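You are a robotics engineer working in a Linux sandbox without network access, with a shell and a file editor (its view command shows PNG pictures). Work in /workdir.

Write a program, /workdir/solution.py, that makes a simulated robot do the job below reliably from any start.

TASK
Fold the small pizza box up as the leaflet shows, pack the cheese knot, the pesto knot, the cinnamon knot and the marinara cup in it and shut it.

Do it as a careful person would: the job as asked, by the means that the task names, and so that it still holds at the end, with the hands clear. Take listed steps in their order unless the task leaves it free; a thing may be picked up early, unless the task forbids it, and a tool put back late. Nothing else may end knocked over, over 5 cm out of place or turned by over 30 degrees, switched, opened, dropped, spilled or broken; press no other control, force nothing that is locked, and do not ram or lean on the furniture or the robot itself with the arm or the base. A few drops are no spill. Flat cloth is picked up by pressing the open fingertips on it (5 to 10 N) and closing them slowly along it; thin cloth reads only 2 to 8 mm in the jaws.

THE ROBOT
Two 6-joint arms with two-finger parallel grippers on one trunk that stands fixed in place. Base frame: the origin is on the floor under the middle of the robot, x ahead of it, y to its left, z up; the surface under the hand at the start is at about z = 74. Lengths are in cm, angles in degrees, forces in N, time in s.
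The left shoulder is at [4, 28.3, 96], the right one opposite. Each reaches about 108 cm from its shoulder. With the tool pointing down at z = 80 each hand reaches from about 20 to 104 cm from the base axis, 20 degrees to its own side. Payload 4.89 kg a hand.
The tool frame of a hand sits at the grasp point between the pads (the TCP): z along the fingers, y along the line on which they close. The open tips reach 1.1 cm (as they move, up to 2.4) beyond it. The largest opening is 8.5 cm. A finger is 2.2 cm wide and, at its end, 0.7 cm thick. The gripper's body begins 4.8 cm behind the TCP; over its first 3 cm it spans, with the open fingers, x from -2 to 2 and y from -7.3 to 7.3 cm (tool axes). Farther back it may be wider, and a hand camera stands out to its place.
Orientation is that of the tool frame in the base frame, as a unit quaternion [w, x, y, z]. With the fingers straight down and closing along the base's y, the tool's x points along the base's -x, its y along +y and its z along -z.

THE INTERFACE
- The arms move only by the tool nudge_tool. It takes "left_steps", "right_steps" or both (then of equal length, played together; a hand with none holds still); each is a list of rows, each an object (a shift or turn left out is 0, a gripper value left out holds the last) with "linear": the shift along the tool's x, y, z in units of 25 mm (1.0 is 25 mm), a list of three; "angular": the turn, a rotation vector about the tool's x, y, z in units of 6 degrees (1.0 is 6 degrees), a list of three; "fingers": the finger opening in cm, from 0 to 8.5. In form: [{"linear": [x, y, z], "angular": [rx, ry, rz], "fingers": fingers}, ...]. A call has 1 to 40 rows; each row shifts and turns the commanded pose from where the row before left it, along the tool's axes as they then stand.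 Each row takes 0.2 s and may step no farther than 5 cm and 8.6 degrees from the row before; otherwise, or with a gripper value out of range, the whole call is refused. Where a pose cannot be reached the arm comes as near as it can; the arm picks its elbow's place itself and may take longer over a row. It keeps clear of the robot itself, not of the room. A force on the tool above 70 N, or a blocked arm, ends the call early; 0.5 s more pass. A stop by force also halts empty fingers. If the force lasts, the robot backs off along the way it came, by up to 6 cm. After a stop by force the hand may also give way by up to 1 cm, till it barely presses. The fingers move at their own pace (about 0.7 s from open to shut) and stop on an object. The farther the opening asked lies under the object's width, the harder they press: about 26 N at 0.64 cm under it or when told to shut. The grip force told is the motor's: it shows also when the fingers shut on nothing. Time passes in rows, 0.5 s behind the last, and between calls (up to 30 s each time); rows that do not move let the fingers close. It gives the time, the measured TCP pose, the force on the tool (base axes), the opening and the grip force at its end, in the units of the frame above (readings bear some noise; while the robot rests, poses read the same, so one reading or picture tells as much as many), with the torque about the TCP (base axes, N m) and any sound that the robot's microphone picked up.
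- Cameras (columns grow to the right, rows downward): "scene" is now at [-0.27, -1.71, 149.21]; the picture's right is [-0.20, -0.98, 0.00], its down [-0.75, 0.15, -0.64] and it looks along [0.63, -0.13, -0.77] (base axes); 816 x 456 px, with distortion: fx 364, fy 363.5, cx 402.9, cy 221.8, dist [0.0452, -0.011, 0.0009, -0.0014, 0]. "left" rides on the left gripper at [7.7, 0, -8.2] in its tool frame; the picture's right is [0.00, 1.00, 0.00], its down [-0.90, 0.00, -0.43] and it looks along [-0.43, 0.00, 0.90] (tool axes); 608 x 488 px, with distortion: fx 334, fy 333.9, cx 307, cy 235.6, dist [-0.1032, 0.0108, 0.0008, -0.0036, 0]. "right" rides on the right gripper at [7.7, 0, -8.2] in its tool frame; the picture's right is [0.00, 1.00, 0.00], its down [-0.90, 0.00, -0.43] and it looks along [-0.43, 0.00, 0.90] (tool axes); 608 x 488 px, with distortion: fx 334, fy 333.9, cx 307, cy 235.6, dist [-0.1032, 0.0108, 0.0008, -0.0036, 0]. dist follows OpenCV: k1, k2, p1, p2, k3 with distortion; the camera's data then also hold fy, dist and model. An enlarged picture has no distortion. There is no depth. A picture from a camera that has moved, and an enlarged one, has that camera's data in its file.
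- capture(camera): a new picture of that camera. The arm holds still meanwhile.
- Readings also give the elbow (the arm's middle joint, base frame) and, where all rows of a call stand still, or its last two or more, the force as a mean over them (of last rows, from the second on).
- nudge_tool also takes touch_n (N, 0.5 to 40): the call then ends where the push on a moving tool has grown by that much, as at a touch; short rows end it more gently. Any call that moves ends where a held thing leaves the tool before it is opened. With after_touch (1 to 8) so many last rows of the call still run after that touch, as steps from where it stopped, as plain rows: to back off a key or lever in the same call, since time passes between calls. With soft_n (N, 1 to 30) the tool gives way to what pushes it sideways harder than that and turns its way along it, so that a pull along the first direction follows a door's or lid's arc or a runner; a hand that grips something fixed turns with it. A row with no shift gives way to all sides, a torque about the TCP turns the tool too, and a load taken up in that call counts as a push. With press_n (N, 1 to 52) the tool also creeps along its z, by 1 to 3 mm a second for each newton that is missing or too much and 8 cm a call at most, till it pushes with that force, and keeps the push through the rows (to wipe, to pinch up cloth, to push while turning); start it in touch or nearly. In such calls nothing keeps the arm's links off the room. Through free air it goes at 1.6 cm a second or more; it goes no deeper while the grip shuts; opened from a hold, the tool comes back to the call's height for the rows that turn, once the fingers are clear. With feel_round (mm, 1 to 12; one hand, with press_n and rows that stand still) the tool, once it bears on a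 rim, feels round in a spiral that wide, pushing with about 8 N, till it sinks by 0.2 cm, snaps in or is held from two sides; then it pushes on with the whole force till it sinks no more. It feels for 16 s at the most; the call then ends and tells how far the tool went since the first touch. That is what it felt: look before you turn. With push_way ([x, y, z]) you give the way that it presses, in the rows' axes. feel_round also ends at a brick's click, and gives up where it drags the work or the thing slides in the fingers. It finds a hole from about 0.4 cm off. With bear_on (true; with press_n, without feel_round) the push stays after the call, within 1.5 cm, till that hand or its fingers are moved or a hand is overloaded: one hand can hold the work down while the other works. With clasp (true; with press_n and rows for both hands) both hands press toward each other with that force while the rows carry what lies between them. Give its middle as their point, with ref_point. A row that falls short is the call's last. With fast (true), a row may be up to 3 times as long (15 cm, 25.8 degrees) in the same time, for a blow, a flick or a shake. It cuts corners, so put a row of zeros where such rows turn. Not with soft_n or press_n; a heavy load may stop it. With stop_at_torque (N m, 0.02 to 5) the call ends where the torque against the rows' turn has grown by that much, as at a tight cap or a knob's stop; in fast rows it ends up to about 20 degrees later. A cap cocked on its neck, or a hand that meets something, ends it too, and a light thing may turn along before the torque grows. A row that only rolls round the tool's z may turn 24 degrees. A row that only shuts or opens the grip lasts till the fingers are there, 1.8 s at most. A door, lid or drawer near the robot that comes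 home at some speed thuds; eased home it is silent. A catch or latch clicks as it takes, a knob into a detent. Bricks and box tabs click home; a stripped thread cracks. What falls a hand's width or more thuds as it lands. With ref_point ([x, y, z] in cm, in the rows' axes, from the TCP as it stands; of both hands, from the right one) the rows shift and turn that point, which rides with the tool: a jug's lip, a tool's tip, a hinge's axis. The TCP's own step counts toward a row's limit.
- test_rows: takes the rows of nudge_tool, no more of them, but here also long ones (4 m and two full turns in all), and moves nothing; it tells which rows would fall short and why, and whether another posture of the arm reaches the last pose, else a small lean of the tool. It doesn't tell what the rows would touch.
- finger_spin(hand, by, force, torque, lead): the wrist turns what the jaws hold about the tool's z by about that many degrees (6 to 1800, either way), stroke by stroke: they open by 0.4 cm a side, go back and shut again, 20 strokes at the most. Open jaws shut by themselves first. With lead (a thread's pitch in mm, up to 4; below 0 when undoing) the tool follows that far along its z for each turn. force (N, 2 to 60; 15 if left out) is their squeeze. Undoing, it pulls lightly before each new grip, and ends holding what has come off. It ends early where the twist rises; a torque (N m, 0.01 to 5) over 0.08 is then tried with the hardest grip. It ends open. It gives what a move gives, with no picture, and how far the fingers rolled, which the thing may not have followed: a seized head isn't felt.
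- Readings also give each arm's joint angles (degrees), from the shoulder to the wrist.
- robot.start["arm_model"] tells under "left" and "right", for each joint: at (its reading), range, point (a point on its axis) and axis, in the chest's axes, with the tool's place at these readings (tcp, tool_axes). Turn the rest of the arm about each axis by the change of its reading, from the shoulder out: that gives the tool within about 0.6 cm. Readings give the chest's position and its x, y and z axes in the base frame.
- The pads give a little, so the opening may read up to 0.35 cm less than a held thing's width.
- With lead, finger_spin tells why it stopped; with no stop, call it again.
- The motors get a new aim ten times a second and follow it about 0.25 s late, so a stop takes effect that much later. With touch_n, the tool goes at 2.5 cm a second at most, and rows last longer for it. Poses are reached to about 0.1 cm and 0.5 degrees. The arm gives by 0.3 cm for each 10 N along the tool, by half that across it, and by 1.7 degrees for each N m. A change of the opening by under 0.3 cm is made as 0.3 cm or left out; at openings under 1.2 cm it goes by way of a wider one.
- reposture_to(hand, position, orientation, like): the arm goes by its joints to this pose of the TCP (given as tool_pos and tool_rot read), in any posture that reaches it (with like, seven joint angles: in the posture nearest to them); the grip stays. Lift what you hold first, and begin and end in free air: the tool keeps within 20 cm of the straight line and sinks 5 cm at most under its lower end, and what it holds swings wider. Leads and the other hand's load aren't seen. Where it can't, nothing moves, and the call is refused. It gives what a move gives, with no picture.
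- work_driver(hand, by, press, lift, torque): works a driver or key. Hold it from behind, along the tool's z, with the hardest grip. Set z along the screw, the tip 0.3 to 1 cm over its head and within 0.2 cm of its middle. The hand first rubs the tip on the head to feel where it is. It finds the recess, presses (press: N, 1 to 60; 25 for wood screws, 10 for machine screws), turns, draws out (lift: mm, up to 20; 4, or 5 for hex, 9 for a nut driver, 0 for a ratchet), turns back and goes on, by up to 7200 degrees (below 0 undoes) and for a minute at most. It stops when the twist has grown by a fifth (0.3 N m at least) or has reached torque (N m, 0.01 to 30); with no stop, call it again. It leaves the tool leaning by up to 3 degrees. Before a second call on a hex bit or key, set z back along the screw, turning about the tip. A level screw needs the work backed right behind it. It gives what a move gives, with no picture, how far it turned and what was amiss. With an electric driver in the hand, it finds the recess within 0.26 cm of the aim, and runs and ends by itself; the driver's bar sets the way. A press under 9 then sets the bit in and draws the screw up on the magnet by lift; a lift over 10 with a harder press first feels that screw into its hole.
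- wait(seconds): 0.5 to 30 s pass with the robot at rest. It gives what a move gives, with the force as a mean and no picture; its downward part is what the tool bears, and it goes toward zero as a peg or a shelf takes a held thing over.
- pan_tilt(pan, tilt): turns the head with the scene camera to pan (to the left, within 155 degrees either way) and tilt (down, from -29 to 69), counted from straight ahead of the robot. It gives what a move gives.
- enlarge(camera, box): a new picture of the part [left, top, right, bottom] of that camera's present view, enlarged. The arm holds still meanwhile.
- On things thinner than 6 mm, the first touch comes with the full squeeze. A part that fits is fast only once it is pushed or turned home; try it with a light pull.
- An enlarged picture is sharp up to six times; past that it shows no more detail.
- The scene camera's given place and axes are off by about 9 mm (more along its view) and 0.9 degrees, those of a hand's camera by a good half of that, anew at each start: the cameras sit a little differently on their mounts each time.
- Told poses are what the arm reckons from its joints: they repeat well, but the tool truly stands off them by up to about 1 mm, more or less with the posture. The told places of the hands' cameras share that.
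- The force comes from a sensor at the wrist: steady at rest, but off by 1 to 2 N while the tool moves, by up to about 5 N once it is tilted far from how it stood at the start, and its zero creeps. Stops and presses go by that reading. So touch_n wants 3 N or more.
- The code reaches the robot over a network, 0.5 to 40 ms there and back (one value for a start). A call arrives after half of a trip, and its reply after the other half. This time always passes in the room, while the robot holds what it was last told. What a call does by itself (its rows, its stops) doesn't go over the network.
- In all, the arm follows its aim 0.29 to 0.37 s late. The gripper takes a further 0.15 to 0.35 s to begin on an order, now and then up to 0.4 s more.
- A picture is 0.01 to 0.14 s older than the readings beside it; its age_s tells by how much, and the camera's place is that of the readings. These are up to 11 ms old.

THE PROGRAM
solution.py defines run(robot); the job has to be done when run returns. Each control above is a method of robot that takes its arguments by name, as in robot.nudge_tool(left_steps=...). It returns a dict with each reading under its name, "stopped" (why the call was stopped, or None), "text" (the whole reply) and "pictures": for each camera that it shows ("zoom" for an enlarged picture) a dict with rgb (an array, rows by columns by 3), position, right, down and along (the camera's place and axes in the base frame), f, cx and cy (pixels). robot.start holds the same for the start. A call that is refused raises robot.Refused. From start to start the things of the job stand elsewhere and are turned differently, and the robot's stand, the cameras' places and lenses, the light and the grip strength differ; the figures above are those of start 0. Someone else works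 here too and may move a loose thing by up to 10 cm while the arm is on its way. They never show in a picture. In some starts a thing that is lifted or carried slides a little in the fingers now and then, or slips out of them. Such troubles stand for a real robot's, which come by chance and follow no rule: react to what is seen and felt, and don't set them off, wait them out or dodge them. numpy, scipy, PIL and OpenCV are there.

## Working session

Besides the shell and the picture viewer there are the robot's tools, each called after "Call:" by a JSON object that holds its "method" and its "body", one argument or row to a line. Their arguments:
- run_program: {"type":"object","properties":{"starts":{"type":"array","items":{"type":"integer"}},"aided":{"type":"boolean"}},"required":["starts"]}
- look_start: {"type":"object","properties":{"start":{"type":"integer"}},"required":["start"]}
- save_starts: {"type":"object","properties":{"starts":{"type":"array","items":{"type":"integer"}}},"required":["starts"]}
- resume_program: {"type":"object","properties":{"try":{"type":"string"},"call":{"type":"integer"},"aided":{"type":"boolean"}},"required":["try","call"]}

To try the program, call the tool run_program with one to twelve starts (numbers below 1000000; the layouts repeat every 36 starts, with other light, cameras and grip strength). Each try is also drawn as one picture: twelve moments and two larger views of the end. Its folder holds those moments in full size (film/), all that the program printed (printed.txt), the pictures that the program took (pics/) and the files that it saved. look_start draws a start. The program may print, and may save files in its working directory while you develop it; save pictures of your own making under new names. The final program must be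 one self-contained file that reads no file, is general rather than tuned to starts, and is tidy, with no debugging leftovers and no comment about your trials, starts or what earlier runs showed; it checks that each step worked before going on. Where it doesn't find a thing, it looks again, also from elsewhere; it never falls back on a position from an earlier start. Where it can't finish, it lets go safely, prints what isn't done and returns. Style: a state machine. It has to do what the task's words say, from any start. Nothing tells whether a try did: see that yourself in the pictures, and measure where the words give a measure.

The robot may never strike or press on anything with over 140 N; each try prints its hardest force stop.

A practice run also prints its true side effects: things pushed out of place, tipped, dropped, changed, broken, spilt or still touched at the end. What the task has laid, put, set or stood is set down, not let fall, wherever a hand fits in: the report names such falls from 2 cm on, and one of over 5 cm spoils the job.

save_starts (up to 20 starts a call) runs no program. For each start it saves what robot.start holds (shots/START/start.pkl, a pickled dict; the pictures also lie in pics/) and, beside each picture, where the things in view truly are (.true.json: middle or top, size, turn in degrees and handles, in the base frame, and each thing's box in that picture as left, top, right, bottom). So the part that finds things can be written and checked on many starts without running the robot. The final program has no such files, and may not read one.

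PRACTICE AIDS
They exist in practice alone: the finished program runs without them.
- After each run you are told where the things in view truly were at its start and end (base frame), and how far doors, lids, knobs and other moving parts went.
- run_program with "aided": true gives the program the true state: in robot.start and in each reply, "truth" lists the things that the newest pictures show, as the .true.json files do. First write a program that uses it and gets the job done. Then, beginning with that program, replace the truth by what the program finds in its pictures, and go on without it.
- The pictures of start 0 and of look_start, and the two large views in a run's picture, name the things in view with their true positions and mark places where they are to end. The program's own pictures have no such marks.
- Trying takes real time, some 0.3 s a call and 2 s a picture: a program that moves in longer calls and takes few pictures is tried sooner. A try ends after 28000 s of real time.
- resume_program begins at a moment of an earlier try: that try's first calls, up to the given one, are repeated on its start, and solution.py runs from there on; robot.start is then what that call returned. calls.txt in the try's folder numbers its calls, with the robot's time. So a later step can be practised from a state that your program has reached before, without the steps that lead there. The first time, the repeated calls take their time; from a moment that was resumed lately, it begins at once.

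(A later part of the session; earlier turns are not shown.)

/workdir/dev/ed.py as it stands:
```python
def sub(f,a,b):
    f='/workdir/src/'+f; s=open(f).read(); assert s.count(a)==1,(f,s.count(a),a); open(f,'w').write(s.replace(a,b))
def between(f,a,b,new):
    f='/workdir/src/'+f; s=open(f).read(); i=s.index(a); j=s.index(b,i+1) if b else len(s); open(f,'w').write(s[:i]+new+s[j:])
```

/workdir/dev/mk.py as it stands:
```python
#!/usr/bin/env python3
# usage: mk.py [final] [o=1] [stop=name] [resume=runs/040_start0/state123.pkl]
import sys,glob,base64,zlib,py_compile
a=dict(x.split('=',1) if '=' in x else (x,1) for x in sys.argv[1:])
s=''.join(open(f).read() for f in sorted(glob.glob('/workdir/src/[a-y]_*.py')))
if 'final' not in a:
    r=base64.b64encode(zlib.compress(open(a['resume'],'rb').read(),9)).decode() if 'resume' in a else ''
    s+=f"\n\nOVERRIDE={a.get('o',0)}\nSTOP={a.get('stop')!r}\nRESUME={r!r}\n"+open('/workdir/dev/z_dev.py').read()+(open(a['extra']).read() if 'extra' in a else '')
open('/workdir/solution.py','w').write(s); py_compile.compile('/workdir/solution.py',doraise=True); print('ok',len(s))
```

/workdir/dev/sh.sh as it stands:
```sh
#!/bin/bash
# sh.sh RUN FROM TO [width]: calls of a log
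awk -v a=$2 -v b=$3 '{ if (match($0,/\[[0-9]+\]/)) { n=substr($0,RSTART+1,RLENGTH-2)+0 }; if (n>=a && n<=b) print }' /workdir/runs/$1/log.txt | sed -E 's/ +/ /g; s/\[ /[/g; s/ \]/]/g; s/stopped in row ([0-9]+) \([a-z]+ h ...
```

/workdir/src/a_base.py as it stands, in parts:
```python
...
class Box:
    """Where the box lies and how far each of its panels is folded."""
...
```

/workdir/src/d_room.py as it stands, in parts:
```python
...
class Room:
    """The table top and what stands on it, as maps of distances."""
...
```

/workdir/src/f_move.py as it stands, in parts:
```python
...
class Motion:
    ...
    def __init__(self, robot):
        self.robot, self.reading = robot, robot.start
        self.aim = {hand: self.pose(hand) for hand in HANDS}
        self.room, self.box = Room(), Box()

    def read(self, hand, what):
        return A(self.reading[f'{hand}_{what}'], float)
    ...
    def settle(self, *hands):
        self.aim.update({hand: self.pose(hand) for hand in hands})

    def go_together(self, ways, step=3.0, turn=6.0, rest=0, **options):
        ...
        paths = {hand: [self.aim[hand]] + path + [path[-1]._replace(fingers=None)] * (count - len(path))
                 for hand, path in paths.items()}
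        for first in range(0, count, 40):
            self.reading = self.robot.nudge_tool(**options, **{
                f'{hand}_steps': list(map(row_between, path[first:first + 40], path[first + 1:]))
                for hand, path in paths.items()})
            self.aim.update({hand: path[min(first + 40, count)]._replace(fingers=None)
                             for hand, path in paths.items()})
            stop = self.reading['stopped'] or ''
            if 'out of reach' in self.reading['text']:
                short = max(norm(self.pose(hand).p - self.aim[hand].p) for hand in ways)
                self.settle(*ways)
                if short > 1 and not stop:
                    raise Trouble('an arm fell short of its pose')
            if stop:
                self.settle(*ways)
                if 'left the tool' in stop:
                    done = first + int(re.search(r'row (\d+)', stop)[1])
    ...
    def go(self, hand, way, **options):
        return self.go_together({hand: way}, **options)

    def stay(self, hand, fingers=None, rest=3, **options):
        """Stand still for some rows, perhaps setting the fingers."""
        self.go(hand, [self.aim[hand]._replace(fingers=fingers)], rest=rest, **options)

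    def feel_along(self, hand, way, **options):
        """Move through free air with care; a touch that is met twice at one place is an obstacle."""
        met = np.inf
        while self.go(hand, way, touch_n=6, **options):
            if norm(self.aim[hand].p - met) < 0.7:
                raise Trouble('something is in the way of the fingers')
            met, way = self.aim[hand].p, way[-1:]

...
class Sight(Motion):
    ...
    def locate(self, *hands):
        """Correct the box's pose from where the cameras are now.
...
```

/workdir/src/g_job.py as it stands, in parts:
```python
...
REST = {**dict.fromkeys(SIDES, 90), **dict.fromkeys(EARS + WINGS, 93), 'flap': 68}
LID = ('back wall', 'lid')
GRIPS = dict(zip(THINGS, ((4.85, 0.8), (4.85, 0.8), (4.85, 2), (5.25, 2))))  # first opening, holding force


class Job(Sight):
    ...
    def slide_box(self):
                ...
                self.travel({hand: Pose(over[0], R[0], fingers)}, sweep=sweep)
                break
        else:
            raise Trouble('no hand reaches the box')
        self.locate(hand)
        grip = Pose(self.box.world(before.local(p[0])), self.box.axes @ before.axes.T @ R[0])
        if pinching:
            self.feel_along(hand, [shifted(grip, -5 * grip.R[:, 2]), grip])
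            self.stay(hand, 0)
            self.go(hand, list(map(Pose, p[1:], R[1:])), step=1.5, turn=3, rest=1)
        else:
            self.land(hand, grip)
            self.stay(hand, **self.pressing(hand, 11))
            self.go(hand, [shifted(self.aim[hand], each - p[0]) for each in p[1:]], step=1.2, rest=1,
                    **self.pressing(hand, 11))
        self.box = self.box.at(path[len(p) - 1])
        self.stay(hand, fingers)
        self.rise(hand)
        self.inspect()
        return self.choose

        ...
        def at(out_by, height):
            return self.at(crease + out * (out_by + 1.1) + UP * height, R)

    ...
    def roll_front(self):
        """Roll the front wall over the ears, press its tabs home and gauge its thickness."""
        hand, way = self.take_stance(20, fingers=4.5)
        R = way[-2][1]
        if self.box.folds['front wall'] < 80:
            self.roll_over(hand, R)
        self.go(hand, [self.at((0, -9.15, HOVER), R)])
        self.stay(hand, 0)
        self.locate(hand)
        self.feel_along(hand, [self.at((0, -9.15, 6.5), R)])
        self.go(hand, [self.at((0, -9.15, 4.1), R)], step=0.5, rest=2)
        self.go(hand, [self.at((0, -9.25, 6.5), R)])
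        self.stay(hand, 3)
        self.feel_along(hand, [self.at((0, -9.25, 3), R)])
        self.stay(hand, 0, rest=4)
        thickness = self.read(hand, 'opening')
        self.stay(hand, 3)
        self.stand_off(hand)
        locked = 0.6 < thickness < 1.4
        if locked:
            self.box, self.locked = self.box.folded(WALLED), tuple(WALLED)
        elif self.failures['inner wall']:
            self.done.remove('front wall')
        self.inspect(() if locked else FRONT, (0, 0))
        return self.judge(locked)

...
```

```bash
cd /workdir; cat src/b_arm.py; for f in runs/046*/log.txt runs/050*/log.txt; do grep -H 'out of reach' $f | sed -E 's/ +/ /g; s/ op .* hand out of reach, approached as far as the arm can//' | cut -c1-230; done
```

```text
# ---------------------------------------------------------------------------------- the arms

TIP = 2.37
HAND_BALLS = A([
    [0, 0, 1.3, 1.1], [0, 0, -0.6, 1.3], [0, 1.2, -2.8, 1.7], [0, -1.2, -2.8, 1.7],
    [0, 3, -5.2, 2], [0, -3, -5.2, 2], [0, 4.3, -7.2, 2.1], [0, -4.3, -7.2, 2.1],
    [0, 0, -8.5, 3.8], [0, 0, -12, 4.3], [8.2, 0, -9.2, 2.2], [5.5, 0, -11, 1.5],
    [-5, 0, -11, 2.2], [0, 0, -16.5, 4.2], [0, 0, -20.5, 4.2], [0, 0, -24, 4.8], [0, 0, -27, 4.5]])
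SPREAD = A([0.5, -0.5, 0.42, -0.42, 0.28, -0.28, 0.15, -0.15] + [0] * 9)
RADII = np.r_[HAND_BALLS[:, 3], 4.5, 4.5, 4.5, 4.3, 4.5, 4.5, 4.2, 4.2, 4.4, 4.8, 5.5, 6.5,
              6.5, 6.5, 5.5, 5.5, 5.5, 5.5, 7]


def tip_length(opening):
    """How far the fingertips reach beyond the TCP."""
    return float(np.interp(opening, [2, 3.5, 5, 6.5, 7.5, 8.5], [TIP, 2.28, 2.08, 1.72, 1.42, 1.05]))


def hand_balls(p, R, opening=0):
    centres = HAND_BALLS[:, :3] + np.outer(SPREAD * opening, Y)
    return p[..., None, :] + centres @ np.swapaxes(R, -1, -2)


def ball_gap(a, b, some=slice(None)):
    """The gap between two arms, each given as its row of balls, of which `some` are looked at."""
    a, b = a[..., some, :], b[..., some, :]
    square = dot(a, a)[..., :, None] + dot(b, b)[..., None, :] - 2 * a @ np.swapaxes(b, -1, -2)
    return (np.sqrt(np.maximum(square, 0)) - RADII[some, None] - RADII[some]).min((-1, -2))


class Arm:
    """Closed-form kinematics of one arm with its elbow up, and its shape as a row of balls."""
    UPPER, FORE, OFFSET, LINK, TOOL = 42.5, 39.2, 13.4, 10.0, 24.2
    LIMITS = A([[-170, 170], [-95, 112], [2, 170], [-66, 273], [20, 160], [-175, 175]])

    def __init__(self, hand):
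        self.side = 1 if hand == 'left' else -1
        self.base = A([6.0, 42 * self.side, 96])

    def plane(self, q1):
        c, s = np.cos(q1), np.sin(q1)
        return np.stack([c, -self.side * s, 0 * c], -1), np.stack([-s, -self.side * c, 0 * c], -1)

    def solve(self, p, R):
        """Joint angles for tool poses, and how much slack each leaves (below 0: out of reach)."""
        z = R[..., 2]
        wrist = p - self.TOOL * z - self.base
        radius = np.maximum(norm(wrist[..., :2]), self.OFFSET + 1e-3)
        q1 = np.arctan2(-self.side * wrist[..., 1], wrist[..., 0]) - np.arcsin(self.OFFSET / radius)
        u, v = self.plane(q1)
        pitch = np.arctan2(dot(z, u), -z[..., 2])
        q5 = np.arccos(np.clip(dot(z, v), -1, 1))
        out = dot(wrist, u) - self.LINK * np.cos(pitch)
        up = wrist[..., 2] - self.LINK * np.sin(pitch)
        span = np.hypot(out, up)
        q3 = np.arccos(np.clip((span ** 2 - self.UPPER ** 2 - self.FORE ** 2)
                               / (2 * self.UPPER * self.FORE), -1, 1))
        q2 = np.arctan2(out, up) - np.arctan2(self.FORE * np.sin(q3),
                                              self.UPPER + self.FORE * np.cos(q3))
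        w = u * np.cos(pitch)[..., None] + UP * np.sin(pitch)[..., None]
        q6 = np.arctan2(-self.side * dot(R[..., 1], w), -dot(R[..., 0], w))
        q = np.degrees(np.stack([q1, q2, q3, pitch + q2 + q3, q5, q6], -1))
        within = np.minimum(q - self.LIMITS[:, 0], self.LIMITS[:, 1] - q).min(-1)
        reach = np.min([self.UPPER + self.FORE - span, span - 14.8, radius - 22], 0)
        return q, np.where(reach < 0, reach, np.minimum(reach, within / 3))

    def chain(self, q):
        q1, q2, q3, q4, q5, q6 = np.moveaxis(np.radians(q)[..., None], -2, 0)
        u, v = self.plane(q1[..., 0])
        elbow = self.base + self.UPPER * (u * np.sin(q2) + UP * np.cos(q2))
        fore = elbow + self.FORE * (u * np.sin(q2 + q3) + UP * np.cos(q2 + q3))
        pitch = q4 - q2 - q3
        w = u * np.cos(pitch) + UP * np.sin(pitch)
        z = (u * np.sin(pitch) - UP * np.cos(pitch)) * np.sin(q5) + v * np.cos(q5)
        x = -w * np.cos(q6) + np.cross(z, w) * np.sin(q6) * self.side
        wrist = fore + self.OFFSET * v + self.LINK * w
        links = [wrist - k * w for k in (5, 10, 13)] + [fore + k * v for k in (6.5, 0, -2)]
        links += [fore + (elbow - fore) * k / 6 for k in range(1, 7)] + [elbow + 7 * v]
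        links += [elbow + 13.8 * v + (self.base - elbow) * k / 5 for k in range(6)]
        return wrist + self.TOOL * z, np.stack([x, np.cross(z, x), z], -1), np.stack(links, -2)

    def balls(self, q, opening=0):
        p, R, links = self.chain(q)
        return np.concatenate([hand_balls(p, R, opening), links], -2)


ARMS = {hand: Arm(hand) for hand in HANDS}
runs/046_start6/log.txt: [192] t=463.5 r n12 tip [ -0.08 -14.52 8.83] F [-0.18 -1.49 -1. ]: row 11 (row 11: joint 3 at its end (1 is at the shoulder); short by 0.7 cm and 0.0 degrees) | [ 67.4 -10.1 97. ] FW=48 WT=54 IW=22 RS=88 R
runs/050_start19/log.txt: [218] t=532.4 r n4 tip [ 0.07 -9.82 1.88] F [ 0.9 -0.45 0.3 ]: row 1 (row 1: the arm can't take that pose from this posture; short by 0.0 cm and 4.0 degre | [ 81.2 -35.2 21. ] FW=90 WT=82 IW=98 RS=90 RFE=
```

```bash
cd /workdir; grep -rhoE '.{0,140}commanded pose.{0,80}' runs/*/printed.txt runs/*/log.txt 2>/dev/null | sed -E 's/[0-9]+(\.[0-9]+)?/N/g' | sed -E 's/.*(stopped in|out of reach)/\1/' | cut -c1-200 | sort | uniq -c | sort -rn | head; grep -l 'out of reach' runs/*/printed.txt runs/*/log.txt; grep -B1 -A2 "can't take that pose" runs/04[0-5]*/log.txt | cut -c1-200 | head -20
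```

```text
     59 stopped in row N (left hand): the force on the tool changed by as much as was asked; the commanded pose now lies on the row's line, as far along as th | [  N  -N -N. ] RS=N R
     30 stopped in row N (left hand): the force on the tool changed by as much as was asked; the commanded pose now lies on the row's line, as far along as th | [  N   -N -N. ] FW=N W
     22 stopped in row N (right hand): the force on the tool changed by as much as was asked; the commanded pose now lies on the row's line, as far along as t | [  N  -N -N. ] RS=N RF
     18 stopped in row N (right hand): the held thing left the tool; the commanded pose is now the measured one | [  N   -N -N. ] 
     17 stopped in row N (right hand): the force on the tool changed by as much as was asked; the commanded pose now lies on the row's line, as far along as t | [  N   -N -N. ] FW=N WT
     17 stopped in row N (left hand): the force on the tool changed by as much as was asked; the commanded pose now lies on the row's line, as far along as th | [ N -N  N. ] RS=N RFE=
     17 stopped in row N (left hand): the force on the tool changed by as much as was asked; the commanded pose now lies on the row's line, as far along as th | [  N  -N -N. ] 
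     14 stopped in row N (left hand): the held thing left the tool; the commanded pose is now the measured one | [  N   -N -N. ] 
     12 stopped in row N (right hand): the force on the tool changed by as much as was asked; the commanded pose now lies on the row's line, as far along as t | [  N  -N -N. ] FW=N WT
     11 stopped in row N (left hand): the held thing left the tool; the commanded pose is now the measured one | [ N.  -N N. ] 
runs/013_start13/log.txt
runs/018_start13/log.txt
runs/038_start2/log.txt
runs/039_start2/log.txt
runs/039_start30/log.txt
runs/039_start4/log.txt
runs/039_start7/log.txt
runs/042_start30/log.txt
runs/044_start30/log.txt
runs/045_start29/log.txt
runs/046_start6/log.txt
runs/050_start19/log.txt
runs/045_start29/log.txt-  [67] t=556.0 r n5 tip [ 0.02 -9.93  1.86] F [ 0.88 12.65  5.1 ] op 2.7 gf 30.3 | [ 79.3 -31.2  22. ] FW=90 WT=69 IW=111 RS=90 RFE=90 RBE=91 LFE=90 LBE=95
runs/045_start29/log.txt:  [68] t=558.4 r n4 tip [ 0.05 -9.88  1.92] F [-0.51  1.17 -0.6 ] op 5.02 gf 0.0 right hand out of reach, approached as far as the arm can: row 1 (row 1: the arm can't take th
runs/045_start29/log.txt-  [69] t=560.0 r n5 tip [-0.09 -9.51  6.24] F [-0.52  0.31  0.  ] op 5.02 gf 0.0 | [ 79.3 -31.2  22. ] FW=90 WT=76 IW=103 RFE=90 RBE=91 LS=91 LFE=90 LBE=95
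runs/045_start29/log.txt-  [70] t=561.4 r n4 tip [-0.06 -9.59 12.23] F [-0.47  0.18 -0.2 ] op 5.02 gf 0.1 | [ 79.3 -31.2  22. ] FW=90 WT=77 IW=102 RFE=90 RBE=91 LS=91 LFE=90 LBE=95
```

```bash
cd /workdir; dev/sh.sh 046_start6 191 197 230 'RS|LS|RBE|LBE|RW|LW|BW|LID|FLAP|RFE|LFE'; for r in 042_start30 044_start30 039_start4; do grep -B1 -A3 'out of reach' runs/$r/log.txt | sed -E 's/ +/ /g' | cut -c1-250 | head -6; echo; done; grep -rh -A3 'out of reach' runs/0[0-3]*/printed.txt | head -5 | cut -c1-600
```

```text
 [191] r n6 tip [-0.04 -6.66 4.24] F [-1.7 3.74 5.6] | [67.4 -10.1 97.] FW=88 WT=98 IW=45
 [192] r n12 tip [-0.08 -14.52 8.83] F [-0.18 -1.49 -1.] right hand out of reach, approached as far as the arm can: row 11 (row 11: joint 3 at its end (1 is at the shoulder); short by 0.7 cm and 0.0 degrees) | [67.4 -10.1 97.] FW=
!! crease front: an arm fell short of its pose
 [193] l n4 tip [0.19 3.86 0.82] F [-1.6 0.5 -0.8] | [67.3 -10. 97.] FW=48 WT=54 IW=22
 [194] l n6 tip [4.47 3.91 12.33] F [-1.0 0.13 -1.1] | [67.3 -10. 97.] FW=48 WT=54 IW=22
 [195] l n5 tip [4.15 6.99 25.59] F [-1.2 -0.25 -1.1] op 8.47 gf 0.0 | [67.3 -10. 97.] FW=48 WT=54 IW=22
 ~ [196] inspect err [-0.04 -0.17 0.07] FW 48/48 WT 73/54 IW 0/22
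== [195] crease_front front wall box [67.47 -10.02 -262.93]
 [197] r n25 tip [0.02 -21.96 12.04] F [1.1 -1.76 0.2] | [67.3 -10. 97.] FW=48 WT=54 IW=22
 [155] t=322.3 r n4 tip [9.18 0. 2.94] F [-0.48 0.97 0. ] op 0.29 gf 35.6 | [ 36.4 -62.6 -172. ] RS=90 RFE=-36 RBE=-36 LS=33
 [156] t=324.1 r n8 tip [ 8.1 -6.14 2.98] F [ 0.14 0.28 -0.2 ] op 0.29 gf 35.8 right hand out of reach, approached as far as the arm can: row 6 (row 6: the arm would meet the robot's body; short by 1.3 cm and 0.0 degrees) | [ 36.7 -56.5 -173. ] RS=90
!! slide box: an arm fell short of its pose
 [157] t=325.9 r n4 tip [ 8.1 -6.13 2.98] F [ 0.11 0.79 -0.2 ] op 2.28 gf 0.1 | [ 36.7 -56.5 -173. ] RS=90 RFE=-36 RBE=-36 LS=32
 [158] t=327.8 r n6 tip [ 8.11 -6.2 12.5 ] F [ 0.14 0.28 -0.5 ] op 2.28 gf 0.1 | [ 36.7 -56.5 -173. ] RS=90 RFE=-36 RBE=-36 LS=32

== [32] t=60.7 fold_panel left side box [ 39.78 -56.79 -170.07]
 [34] t=65.6 l n21 tip [ 2.27 -13.14 12.04] F [-1.24 -0.7 -0.7 ] op 0.0 gf 29.7 left hand out of reach, approached as far as the arm can: row 20 (row 20: the arm would meet the other arm; short by 0.4 cm and 1.0 degrees) | [ 39.8 -56.8 -170. ] 
 [35] t=71.2 r n25 tip [-16.25 -0.01 11.98] F [ 0.08 -0.12 -0.8 ] op 0.0 gf 31.5 | [ 39.8 -56.8 -170. ] 
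 ~ [37] locate err [-0.08 0.03 -0.08] 
 [38] t=77.8 l n5 tip [ 2.58 -2.94 2.32] F [-0.75 -0.78 -0.6 ] op 0.0 gf 29.8 | [ 39.8 -56.8 -170. ] 

[46] t=85.0 travel r0 g3.0 right p=[80.56 11.05 85.96] err=[ 0.16 -1.85 -0.09] 0.3deg F=[ 0.4 -0.6 0.4] op=7.05 gf=0.1 
 ['right hand out of reach, approached as far as the arm can: row 10 (row 10: joint 3 at its end (1 is at the shoulder); short by 2.0 cm and 1.0 degrees)']
[47] t=86.0 right p=[80.58 11.02 85.97] err=[ 0.18 -1.88 -0.08] 0.3deg F=[ 0.6 -1. 0.4] op=7.05 gf=0.1 
[49] t=88.1 right p=[80.37 12.91 77.03] err=[-0.03 0.01 -0.02] 0.3deg F=[ 0.6 -0.2 -0.2] op=7.05 gf=0.1 
[50] t=89.8 right p=[80.37 12.91 77.04] err=[-0.03 0.01 -0.01] 0.4deg F=[ 0.1 -0.3 0.2] op=5.85 gf=0.0 
--
```

```bash
cd /workdir; cat > /tmp/e.py <<'E'
exec(open('dev/ed.py').read())
sub('g_job.py','''        self.stay(hand, 0)
        self.locate(hand)
        self.feel_along(hand, [self.at((0, -9.15, 6.5), R)])
        self.go(hand, [self.at((0, -9.15, 4.1), R)], step=0.5, rest=2)
        self.go(hand, [self.at((0, -9.25, 6.5), R)])
        self.stay(hand, 3)
''','''        self.stay(hand, 0)
        self.settle(hand)
        for y in (-9.0, -8.6, -9.4):
            self.feel_along(hand, [self.at((0, y, 6.5), R)])
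            self.go(hand, [self.at((0, y, 4.1), R)], step=0.5, rest=2)
            self.go(hand, [self.at((0, -9.2, 6.5), R)])
            if self.clicks >= TABS:
                break
        self.stay(hand, 3)
''')
sub('g_job.py','''self.feel_along(hand, [self.at((0, -9.25, 3), R)])''','''self.feel_along(hand, [self.at((0, -9.2, 3), R)])''')
sub('g_job.py','''        locked = 0.6 < thickness < 1.4
''','''        locked = 0.6 < thickness < 1.4 and (self.clicks >= TABS or self.failures['inner wall'])
''')
sub('g_job.py','''        """Roll the front wall over the ears, press its tabs home and gauge its thickness."""''','''        """Roll the front wall over the ears, press till its tabs click and gauge its thickness."""''')
sub('g_job.py','''LID = ('back wall', 'lid')
''','''LID = ('back wall', 'lid')
TABS = 2
''')
sub('f_move.py','''        self.room, self.box = Room(), Box()

    def read''','''        self.room, self.box, self.clicks = Room(), Box(), 0

    def read''')
sub('f_move.py','''            stop = self.reading['stopped'] or ''
''','''            self.clicks += self.reading['text'].count('click')
            stop = self.reading['stopped'] or ''
''')
E
python3 /tmp/e.py; python3 dev/mk.py o=0; grep -h -i click runs/050*/log.txt | grep -v 'heard: click, click' | head
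```

```text
ok 102028
```

Call:
{"method": "run_program", "body": {
  "starts": [74,75,76,77,79,81,82,89,95,101,102,103],
  "aided": true
}}

```text
start 74: the program ran to its end; ended at 1117 s after 463 calls; force stops 0; side effects: none; picture: runs/051_start74/film.png
truly, at the start (base frame, cm): small pizza box middle [48.3, -68.1, 74.1], turned -137.0 degrees; cheese knot middle [53.9, -9.1, 75.7], turned -138.0 degrees; small pizza box inside top [48.4, -68.2, 74.3], turned -137.0 degrees; pesto knot middle [47.7, -14.8, 75.7], turned -88.0 degrees; cinnamon knot middle [59.5, -15.4, 75.7], turned -38.0 degrees; marinara cup middle [53.3, -21.0, 75.7], turned -138.0 degrees; order tray middle [53.6, -15.1, 74.6], turned -138.0 degrees; small pizza box inner wall middle [36.1, -55.0, 74.1], turned to -0.0 degrees (shut 90.0, open 0.0); small pizza box left front ear middle [48.5, -51.2, 74.1], turned to -0.0 degrees (shut 90.0, open 0.0); small pizza box wall top middle [38.0, -57.0, 74.1], turned to -0.0 degrees (shut 90.0, open 0.0); small pizza box front wall middle [40.0, -59.2, 74.1], turned to -0.0 degrees (shut 90.0, open 0.0); small pizza box right front ear middle [31.4, -67.1, 74.1], turned to -0.0 degrees (shut 90.0, open 0.0); small pizza box left side middle [56.9, -60.2, 74.1], turned to 0.0 degrees (shut 90.0, open 0.0); small pizza box right side middle [39.7, -76.1, 74.1], turned to 0.0 degrees (shut 90.0, open 0.0)
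truly, at the end (base frame, cm): small pizza box middle [42.2, -48.6, 74.1], turned 148.0 degrees; cheese knot middle [37.2, -50.1, 75.6], turned -145.0 degrees; small pizza box inside top [42.1, -48.8, 74.3], turned 148.0 degrees; pesto knot middle [43.0, -53.4, 75.6], turned -95.0 degrees; cinnamon knot middle [41.0, -44.2, 75.6], turned -43.0 degrees; marinara cup middle [46.4, -47.6, 75.6], turned -142.0 degrees; small pizza box wall top middle [47.2, -40.7, 79.2], turned to 91.3 degrees (shut 90.0, open 0.0); small pizza box front wall middle [47.4, -40.5, 76.7], turned to 89.4 degrees (shut 90.0, open 0.0); small pizza box inner wall middle [47.0, -41.1, 76.7], turned to 87.9 degrees (shut 90.0, open 0.0); small pizza box lid flap middle [46.8, -41.4, 76.5], turned to 85.8 degrees (shut 90.0, open 0.0); small pizza box lid middle [41.9, -49.2, 78.9], turned to 94.1 degrees (shut 90.0, open 0.0); small pizza box left lid wing middle [49.3, -53.6, 76.9], turned to 90.3 degrees (shut 90.0, open 0.0); small pizza box left side middle [49.9, -53.5, 76.7], turned to 90.1 degrees (shut 90.0, open 0.0); small pizza box left back ear middle [42.6, -59.8, 76.7], turned to 92.8 degrees (shut 90.0, open 0.0); order tray middle [53.6, -15.1, 74.6], turned -138.0 degrees; small pizza box back wall middle [37.0, -56.9, 76.7], turned to 88.0 degrees (shut 90.0, open 0.0)
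truly, parts that move: small pizza box inner wall turns from 90 (shut) to 0 (open) degrees: -0 at the start, -0 to 110.4 on the way, 87.9 at the end; small pizza box left front ear turns from 90 (shut) to 0 (open) degrees: -0 at the start, -34.7 to 160.4 on the way, 89.6 at the end; small pizza box wall top turns from 90 (shut) to 0 (open) degrees: -0 at the start, -0.1 to 97.7 on the way, 91.3 at the end; small pizza box front wall turns from 90 (shut) to 0 (open) degrees: -0 at the start, -0.1 to 90.4 on the way, 89.4 at the end; small pizza box right front ear turns from 90 (shut) to 0 (open) degrees: -0 at the start, -65.5 to 166.1 on the way, 89.6 at the end; small pizza box left side turns from 90 (shut) to 0 (open) degrees: 0 at the start, 0 to 150.1 on the way, 90.1 at the end; small pizza box right side turns from 90 (shut) to 0 (open) degrees: 0 at the start, 0 to 157 on the way, 90.2 at the end; small pizza box left back ear turns from 90 (shut) to 0 (open) degrees: 0 at the start, -42 to 164.7 on the way, 92.8 at the end

start 75: the program ran to its end; ended at 1230 s after 520 calls; force stops 2, the hardest at 70 N; side effects: none; picture: runs/051_start75/film.png
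truly, at the start (base frame, cm): small pizza box middle [47.9, -57.4, 74.1], turned 162.0 degrees; cheese knot middle [35.3, -8.4, 75.7], turned -98.0 degrees; small pizza box inside top [47.8, -57.5, 74.3], turned 162.0 degrees; pesto knot middle [34.1, -16.7, 75.7], turned -48.0 degrees; cinnamon knot middle [43.7, -9.6, 75.7], turned 2.0 degrees; marinara cup middle [42.5, -17.9, 75.7], turned -98.0 degrees; order tray middle [38.9, -13.2, 74.6], turned -98.0 degrees; small pizza box left side middle [59.0, -61.1, 74.1], turned to 0.0 degrees (shut 90.0, open 0.0); small pizza box back wall middle [44.0, -69.0, 74.1], turned to -0.0 degrees (shut 90.0, open 0.0); small pizza box left back ear middle [55.2, -72.6, 74.1], turned to 0.0 degrees (shut 90.0, open 0.0); small pizza box right side middle [36.8, -53.6, 74.1], turned to 0.0 degrees (shut 90.0, open 0.0); small pizza box front wall middle [51.8, -45.7, 74.1], turned to -0.0 degrees (shut 90.0, open 0.0); small pizza box right back ear middle [33.0, -65.2, 74.1], turned to 0.0 degrees (shut 90.0, open 0.0); small pizza box left front ear middle [62.9, -49.4, 74.1], turned to -0.0 degrees (shut 90.0, open 0.0); box leaflet middle [76.3, -48.5, 87.3], turned -96.0 degrees; small pizza box wall top middle [52.7, -43.0, 74.1], turned to -0.0 degrees (shut 90.0, open 0.0)
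truly, at the end (base frame, cm): small pizza box middle [45.2, -49.6, 74.1], turned -158.0 degrees; cheese knot middle [43.7, -54.1, 75.6], turned -90.0 degrees; small pizza box inside top [45.3, -49.8, 74.3], turned -158.0 degrees; pesto knot middle [49.9, -51.6, 75.6], turned -40.0 degrees; cinnamon knot middle [41.1, -47.7, 75.6], turned 9.0 degrees; marinara cup middle [47.4, -45.3, 75.6], turned -96.0 degrees; small pizza box wall top middle [41.8, -40.9, 79.2], turned to 93.4 degrees (shut 90.0, open 0.0); small pizza box front wall middle [41.6, -40.6, 76.7], turned to 89.5 degrees (shut 90.0, open 0.0); small pizza box inner wall middle [41.9, -41.3, 76.7], turned to 85.8 degrees (shut 90.0, open 0.0); small pizza box lid flap middle [42.1, -41.7, 76.5], turned to 86.2 degrees (shut 90.0, open 0.0); small pizza box lid middle [45.5, -50.2, 78.9], turned to 93.7 degrees (shut 90.0, open 0.0); small pizza box left lid wing middle [53.5, -46.7, 76.9], turned to 89.7 degrees (shut 90.0, open 0.0); small pizza box left side middle [53.7, -46.2, 76.7], turned to 91.2 degrees (shut 90.0, open 0.0); small pizza box left back ear middle [54.5, -55.9, 76.6], turned to 91.7 degrees (shut 90.0, open 0.0); small pizza box back wall middle [48.8, -58.7, 76.7], turned to 88.3 degrees (shut 90.0, open 0.0); order tray middle [38.9, -13.2, 74.6], turned -98.0 degrees
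truly, parts that move: small pizza box left side turns from 90 (shut) to 0 (open) degrees: 0 at the start, 0 to 158.9 on the way, 91.2 at the end; small pizza box back wall turns from 90 (shut) to 0 (open) degrees: -0 at the start, -0.3 to 90.5 on the way, 88.3 at the end; small pizza box left back ear turns from 90 (shut) to 0 (open) degrees: 0 at the start, -71.8 to 162.7 on the way, 91.7 at the end; small pizza box right side turns from 90 (shut) to 0 (open) degrees: 0 at the start, 0 to 159.3 on the way, 90.6 at the end; small pizza box front wall turns from 90 (shut) to 0 (open) degrees: -0 at the start, -0.2 to 90 on the way, 89.5 at the end; small pizza box right back ear turns from 90 (shut) to 0 (open) degrees: 0 at the start, -73.2 to 162.4 on the way, 91.5 at the end; small pizza box left front ear turns from 90 (shut) to 0 (open) degrees: -0 at the start, -71.8 to 168.3 on the way, 89.6 at the end; small pizza box wall top turns from 90 (shut) to 0 (open) degrees: -0 at the start, -0.1 to 97.4 on the way, 93.4 at the end

start 76: the program ran to its end; ended at 1099 s after 456 calls; force stops 0; side effects: none; picture: runs/051_start76/film.png
truly, at the start (base frame, cm): small pizza box middle [79.4, -19.2, 74.1], turned 178.0 degrees; cheese knot middle [72.0, 12.1, 75.7], turned 6.0 degrees; small pizza box inside top [79.4, -19.4, 74.3], turned 178.0 degrees; pesto knot middle [80.4, 12.9, 75.7], turned 56.0 degrees; cinnamon knot middle [71.2, 20.5, 75.7], turned 106.0 degrees; marinara cup middle [79.6, 21.3, 75.7], turned 6.0 degrees; small pizza box right back ear middle [67.3, -31.0, 74.1], turned to 0.0 degrees (shut 90.0, open 0.0); small pizza box right side middle [67.7, -18.8, 74.1], turned to 0.0 degrees (shut 90.0, open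 0.0); small pizza box right lid wing middle [67.9, -43.1, 74.1], turned to 0.0 degrees (shut 90.0, open 0.0); small pizza box back wall middle [79.0, -31.4, 74.1], turned to -0.0 degrees (shut 90.0, open 0.0); order tray middle [75.8, 16.7, 74.6], turned 6.0 degrees; small pizza box lid middle [78.6, -43.1, 74.1], turned to 0.0 degrees (shut 90.0, open 0.0); small pizza box right front ear middle [68.1, -6.6, 74.1], turned to -0.0 degrees (shut 90.0, open 0.0); small pizza box front wall middle [79.8, -7.0, 74.1], turned to -0.0 degrees (shut 90.0, open 0.0); small pizza box left back ear middle [90.7, -31.7, 74.1], turned to 0.0 degrees (shut 90.0, open 0.0); small pizza box left side middle [91.1, -19.6, 74.1], turned to 0.0 degrees (shut 90.0, open 0.0)
truly, at the end (base frame, cm): small pizza box middle [72.4, -10.9, 74.1], turned 170.0 degrees; cheese knot middle [68.2, -13.9, 75.6], turned 17.0 degrees; small pizza box inside top [72.3, -11.0, 74.3], turned 170.0 degrees; pesto knot middle [74.9, -15.4, 75.6], turned 63.0 degrees; cinnamon knot middle [69.2, -7.3, 75.6], turned 113.0 degrees; marinara cup middle [76.1, -8.6, 75.6], turned 15.0 degrees; small pizza box wall top middle [74.0, -1.6, 79.2], turned to 90.7 degrees (shut 90.0, open 0.0); small pizza box front wall middle [74.0, -1.3, 76.7], turned to 89.4 degrees (shut 90.0, open 0.0); small pizza box lid flap middle [73.8, -2.5, 77.0], turned to 87.3 degrees (shut 90.0, open 0.0); small pizza box inner wall middle [73.9, -2.0, 76.7], turned to 88.5 degrees (shut 90.0, open 0.0); order tray middle [75.8, 16.7, 74.6], turned 6.0 degrees; small pizza box lid middle [72.2, -11.5, 79.2], turned to 92.5 degrees (shut 90.0, open 0.0); small pizza box right lid wing middle [63.8, -9.7, 77.2], turned to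 91.1 degrees (shut 90.0, open 0.0); small pizza box right side middle [63.4, -9.3, 76.7], turned to 90.0 degrees (shut 90.0, open 0.0); small pizza box right back ear middle [64.6, -18.9, 76.7], turned to 91.7 degrees (shut 90.0, open 0.0); small pizza box back wall middle [70.7, -20.5, 76.7], turned to 87.8 degrees (shut 90.0, open 0.0)
truly, parts that move: small pizza box right back ear turns from 90 (shut) to 0 (open) degrees: 0 at the start, -62.2 to 164.2 on the way, 91.7 at the end; small pizza box right side turns from 90 (shut) to 0 (open) degrees: 0 at the start, 0 to 155.9 on the way, 90 at the end; small pizza box right lid wing turns from 90 (shut) to 0 (open) degrees: 0 at the start, 0 to 157 on the way, 91.1 at the end; small pizza box back wall turns from 90 (shut) to 0 (open) degrees: -0 at the start, -2.4 to 90.5 on the way, 87.8 at the end; small pizza box lid turns from 90 (shut) to 0 (open) degrees: 0 at the start, 0 to 92.5 on the way, 92.5 at the end; small pizza box right front ear turns from 90 (shut) to 0 (open) degrees: -0 at the start, -62.2 to 166 on the way, 89.6 at the end; small pizza box front wall turns from 90 (shut) to 0 (open) degrees: -0 at the start, -0.3 to 90 on the way, 89.4 at the end; small pizza box left back ear turns from 90 (shut) to 0 (open) degrees: 0 at the start, -63.5 to 160.7 on the way, 90.7 at the end

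start 77: the program ran to its end; ended at 1101 s after 484 calls; force stops 0; side effects: none; picture: runs/051_start77/film.png
truly, at the start (base frame, cm): small pizza box middle [78.0, -23.2, 74.1], turned 166.0 degrees; cheese knot middle [82.9, 13.8, 75.7], turned -44.0 degrees; small pizza box inside top [77.9, -23.4, 74.3], turned 166.0 degrees; pesto knot middle [89.0, 8.0, 75.7], turned 6.0 degrees; cinnamon knot middle [88.7, 19.8, 75.7], turned 56.0 degrees; marinara cup middle [94.8, 14.1, 75.7], turned -44.0 degrees; small pizza box right back ear middle [63.7, -32.2, 74.1], turned to 0.0 degrees (shut 90.0, open 0.0); small pizza box back wall middle [75.0, -35.1, 74.1], turned to -0.0 degrees (shut 90.0, open 0.0); small pizza box right side middle [66.6, -20.4, 74.1], turned to 0.0 degrees (shut 90.0, open 0.0); small pizza box right lid wing middle [61.7, -44.2, 74.1], turned to 0.0 degrees (shut 90.0, open 0.0); small pizza box lid middle [72.2, -46.4, 74.1], turned to 0.0 degrees (shut 90.0, open 0.0); order tray middle [88.8, 13.9, 74.6], turned -44.0 degrees; small pizza box left back ear middle [86.4, -37.8, 74.1], turned to 0.0 degrees (shut 90.0, open 0.0); small pizza box left lid wing middle [82.5, -49.3, 74.1], turned to 0.0 degrees (shut 90.0, open 0.0); small pizza box left side middle [89.3, -26.0, 74.1], turned to 0.0 degrees (shut 90.0, open 0.0); small pizza box right front ear middle [69.6, -8.5, 74.1], turned to -0.0 degrees (shut 90.0, open 0.0)
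truly, at the end (base frame, cm): small pizza box middle [70.1, -8.3, 74.1], turned -173.0 degrees; cheese knot middle [67.1, -12.2, 75.6], turned -63.0 degrees; small pizza box inside top [70.1, -8.4, 74.3], turned -173.0 degrees; pesto knot middle [73.9, -11.4, 75.6], turned 16.0 degrees; cinnamon knot middle [65.8, -5.3, 75.6], turned 64.0 degrees; marinara cup middle [72.8, -4.5, 75.6], turned -20.0 degrees; small pizza box wall top middle [68.9, 1.0, 79.3], turned to 90.3 degrees (shut 90.0, open 0.0); small pizza box front wall middle [68.9, 1.3, 76.7], turned to 89.4 degrees (shut 90.0, open 0.0); small pizza box inner wall middle [69.0, 0.6, 76.7], turned to 88.9 degrees (shut 90.0, open 0.0); small pizza box lid flap middle [69.0, 0.2, 76.5], turned to 86.2 degrees (shut 90.0, open 0.0); small pizza box lid middle [70.2, -8.9, 78.9], turned to 93.7 degrees (shut 90.0, open 0.0); small pizza box right lid wing middle [61.5, -9.7, 76.9], turned to 91.0 degrees (shut 90.0, open 0.0); small pizza box right side middle [61.0, -9.4, 76.7], turned to 90.4 degrees (shut 90.0, open 0.0); small pizza box right back ear middle [65.0, -18.1, 76.7], turned to 93.4 degrees (shut 90.0, open 0.0); small pizza box back wall middle [71.3, -17.9, 76.7], turned to 88.4 degrees (shut 90.0, open 0.0); small pizza box left lid wing middle [78.7, -7.6, 76.9], turned to 92.1 degrees (shut 90.0, open 0.0)
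truly, parts that move: small pizza box right back ear turns from 90 (shut) to 0 (open) degrees: 0 at the start, -66.5 to 165.5 on the way, 93.4 at the end; small pizza box back wall turns from 90 (shut) to 0 (open) degrees: -0 at the start, -0.2 to 90.6 on the way, 88.4 at the end; small pizza box right side turns from 90 (shut) to 0 (open) degrees: 0 at the start, 0 to 157.3 on the way, 90.4 at the end; small pizza box right lid wing turns from 90 (shut) to 0 (open) degrees: 0 at the start, 0 to 157 on the way, 91 at the end; small pizza box lid turns from 90 (shut) to 0 (open) degrees: 0 at the start, 0 to 93.7 on the way, 93.7 at the end; small pizza box left back ear turns from 90 (shut) to 0 (open) degrees: 0 at the start, -69.3 to 164.2 on the way, 92.6 at the end; small pizza box left lid wing turns from 90 (shut) to 0 (open) degrees: 0 at the start, 0 to 158.8 on the way, 92.1 at the end; small pizza box left side turns from 90 (shut) to 0 (open) degrees: 0 at the start, 0 to 158.1 on the way, 90.8 at the end

start 79: the program ran to its end; ended at 1119 s after 460 calls; force stops 0; side effects: none; picture: runs/051_start79/film.png
truly, at the start (base frame, cm): small pizza box middle [50.4, -53.0, 74.1], turned -170.0 degrees; cheese knot middle [62.0, -10.8, 75.7], turned 176.0 degrees; small pizza box inside top [50.5, -53.1, 74.3], turned -170.0 degrees; pesto knot middle [53.7, -10.2, 75.7], turned -134.0 degrees; cinnamon knot middle [61.5, -19.1, 75.7], turned -84.0 degrees; marinara cup middle [53.1, -18.6, 75.7], turned 176.0 degrees; order tray middle [57.6, -14.7, 74.6], turned 176.0 degrees; small pizza box right side middle [38.9, -55.0, 74.1], turned to 0.0 degrees (shut 90.0, open 0.0); small pizza box right front ear middle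 [36.8, -43.0, 74.1], turned to -0.0 degrees (shut 90.0, open 0.0); small pizza box right back ear middle [41.1, -67.0, 74.1], turned to 0.0 degrees (shut 90.0, open 0.0); small pizza box front wall middle [48.3, -40.9, 74.1], turned to -0.0 degrees (shut 90.0, open 0.0); small pizza box back wall middle [52.6, -65.0, 74.1], turned to -0.0 degrees (shut 90.0, open 0.0); small pizza box wall top middle [47.8, -38.1, 74.1], turned to -0.0 degrees (shut 90.0, open 0.0); small pizza box inner wall middle [47.3, -35.3, 74.1], turned to -0.0 degrees (shut 90.0, open 0.0); small pizza box left side middle [62.0, -50.9, 74.1], turned to 0.0 degrees (shut 90.0, open 0.0); small pizza box left front ear middle [59.8, -38.8, 74.1], turned to -0.0 degrees (shut 90.0, open 0.0)
truly, at the end (base frame, cm): small pizza box middle [43.6, -47.6, 74.1], turned 31.0 degrees; small pizza box inside top [43.5, -47.5, 74.3], turned 31.0 degrees; marinara cup middle [42.1, -52.0, 75.6], turned -179.0 degrees; small pizza box lid middle [43.3, -47.0, 79.2], turned to 92.3 degrees (shut 90.0, open 0.0); small pizza box wall top middle [48.4, -55.6, 79.2], turned to 92.8 degrees (shut 90.0, open 0.0); small pizza box right lid wing middle [50.9, -42.9, 77.2], turned to 92.6 degrees (shut 90.0, open 0.0); small pizza box right side middle [51.5, -42.9, 76.7], turned to 90.2 degrees (shut 90.0, open 0.0); small pizza box lid flap middle [48.0, -54.9, 77.1], turned to 87.4 degrees (shut 90.0, open 0.0); small pizza box right back ear middle [44.4, -36.5, 76.7], turned to 93.0 degrees (shut 90.0, open 0.0); small pizza box inner wall middle [48.2, -55.3, 76.7], turned to 86.4 degrees (shut 90.0, open 0.0); small pizza box front wall middle [48.6, -55.9, 76.7], turned to 89.5 degrees (shut 90.0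, open 0.0); small pizza box back wall middle [38.7, -39.2, 76.7], turned to 87.9 degrees (shut 90.0, open 0.0); small pizza box left lid wing middle [36.0, -51.8, 77.2], turned to 89.6 degrees (shut 90.0, open 0.0); small pizza box left side middle [35.8, -52.2, 76.7], turned to 90.9 degrees (shut 90.0, open 0.0); box leaflet middle [85.1, -49.7, 87.3], turned -102.0 degrees; order tray middle [57.6, -14.7, 74.6], turned 176.0 degrees
truly, parts that move: small pizza box right side turns from 90 (shut) to 0 (open) degrees: 0 at the start, 0 to 157.8 on the way, 90.2 at the end; small pizza box right front ear turns from 90 (shut) to 0 (open) degrees: -0 at the start, -68.2 to 160.8 on the way, 89.6 at the end; small pizza box right back ear turns from 90 (shut) to 0 (open) degrees: 0 at the start, -68.2 to 164.9 on the way, 93 at the end; small pizza box front wall turns from 90 (shut) to 0 (open) degrees: -0 at the start, -0.1 to 90.3 on the way, 89.5 at the end; small pizza box back wall turns from 90 (shut) to 0 (open) degrees: -0 at the start, -0.6 to 90.6 on the way, 87.9 at the end; small pizza box wall top turns from 90 (shut) to 0 (open) degrees: -0 at the start, -0.2 to 97.3 on the way, 92.8 at the end; small pizza box inner wall turns from 90 (shut) to 0 (open) degrees: -0 at the start, -0 to 107.8 on the way, 86.4 at the end; small pizza box left side turns from 90 (shut) to 0 (open) degrees: 0 at the start, 0 to 158.2 on the way, 90.9 at the end

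start 81: the program ran to its end; ended at 1188 s after 515 calls; force stops 1, the hardest at 70 N; side effects: none; picture: runs/051_start81/film.png
truly, at the start (base frame, cm): small pizza box middle [36.6, -57.8, 74.1], turned -178.0 degrees; cheese knot middle [49.4, -16.8, 75.7], turned 156.0 degrees; small pizza box inside top [36.6, -58.0, 74.3], turned -178.0 degrees; pesto knot middle [41.7, -13.3, 75.7], turned -154.0 degrees; cinnamon knot middle [45.9, -24.4, 75.7], turned -104.0 degrees; marinara cup middle [38.3, -21.0, 75.7], turned 156.0 degrees; small pizza box left side middle [48.3, -57.4, 74.1], turned to 0.0 degrees (shut 90.0, open 0.0); small pizza box left back ear middle [48.7, -69.6, 74.1], turned to 0.0 degrees (shut 90.0, open 0.0); small pizza box left front ear middle [47.8, -45.2, 74.1], turned to -0.0 degrees (shut 90.0, open 0.0); small pizza box back wall middle [37.0, -70.1, 74.1], turned to -0.0 degrees (shut 90.0, open 0.0); box leaflet middle [74.6, -59.9, 87.3], turned -96.0 degrees; small pizza box front wall middle [36.1, -45.6, 74.1], turned to -0.0 degrees (shut 90.0, open 0.0); order tray middle [43.8, -18.9, 74.6], turned 156.0 degrees; small pizza box left lid wing middle [48.2, -81.7, 74.1], turned to 0.0 degrees (shut 90.0, open 0.0); small pizza box wall top middle [36.0, -42.7, 74.1], turned to -0.0 degrees (shut 90.0, open 0.0); small pizza box right side middle [24.9, -58.3, 74.1], turned to 0.0 degrees (shut 90.0, open 0.0)
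truly, at the end (base frame, cm): small pizza box middle [44.1, -50.4, 74.1], turned 164.0 degrees; cheese knot middle [39.9, -53.2, 75.6], turned 165.0 degrees; small pizza box inside top [44.1, -50.5, 74.3], turned 164.0 degrees; pesto knot middle [46.5, -55.0, 75.6], turned -144.0 degrees; cinnamon knot middle [41.6, -46.3, 75.6], turned -96.0 degrees; marinara cup middle [48.3, -48.3, 75.6], turned 156.0 degrees; small pizza box wall top middle [46.7, -41.4, 79.2], turned to 93.0 degrees (shut 90.0, open 0.0); small pizza box front wall middle [46.8, -41.1, 76.7], turned to 89.5 degrees (shut 90.0, open 0.0); small pizza box inner wall middle [46.6, -41.7, 76.7], turned to 86.2 degrees (shut 90.0, open 0.0); small pizza box lid middle [44.0, -51.0, 78.9], turned to 93.7 degrees (shut 90.0, open 0.0); small pizza box lid flap middle [46.5, -42.1, 76.5], turned to 86.2 degrees (shut 90.0, open 0.0); small pizza box left lid wing middle [52.3, -53.1, 76.9], turned to 92.6 degrees (shut 90.0, open 0.0); small pizza box left side middle [52.9, -52.9, 76.7], turned to 90.6 degrees (shut 90.0, open 0.0); order tray middle [43.8, -18.9, 74.6], turned 156.0 degrees; small pizza box left back ear middle [47.7, -60.9, 76.7], turned to 92.6 degrees (shut 90.0, open 0.0); small pizza box back wall middle [41.5, -59.7, 76.7], turned to 88.3 degrees (shut 90.0, open 0.0)
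truly, parts that move: small pizza box left side turns from 90 (shut) to 0 (open) degrees: 0 at the start, 0 to 159.1 on the way, 90.6 at the end; small pizza box left back ear turns from 90 (shut) to 0 (open) degrees: 0 at the start, -72.4 to 164.4 on the way, 92.6 at the end; small pizza box left front ear turns from 90 (shut) to 0 (open) degrees: -0 at the start, -72.4 to 166.7 on the way, 89.6 at the end; small pizza box back wall turns from 90 (shut) to 0 (open) degrees: -0 at the start, -0.9 to 90.6 on the way, 88.3 at the end; small pizza box front wall turns from 90 (shut) to 0 (open) degrees: -0 at the start, -0 to 90.2 on the way, 89.5 at the end; small pizza box left lid wing turns from 90 (shut) to 0 (open) degrees: 0 at the start, 0 to 159.6 on the way, 92.6 at the end; small pizza box wall top turns from 90 (shut) to 0 (open) degrees: -0 at the start, -0.4 to 97.8 on the way, 93 at the end; small pizza box right side turns from 90 (shut) to 0 (open) degrees: 0 at the start, 0 to 160.3 on the way, 91.3 at the end

start 82: the program ran to its end; ended at 1095 s after 456 calls; force stops 0; side effects: none; picture: runs/051_start82/film.png
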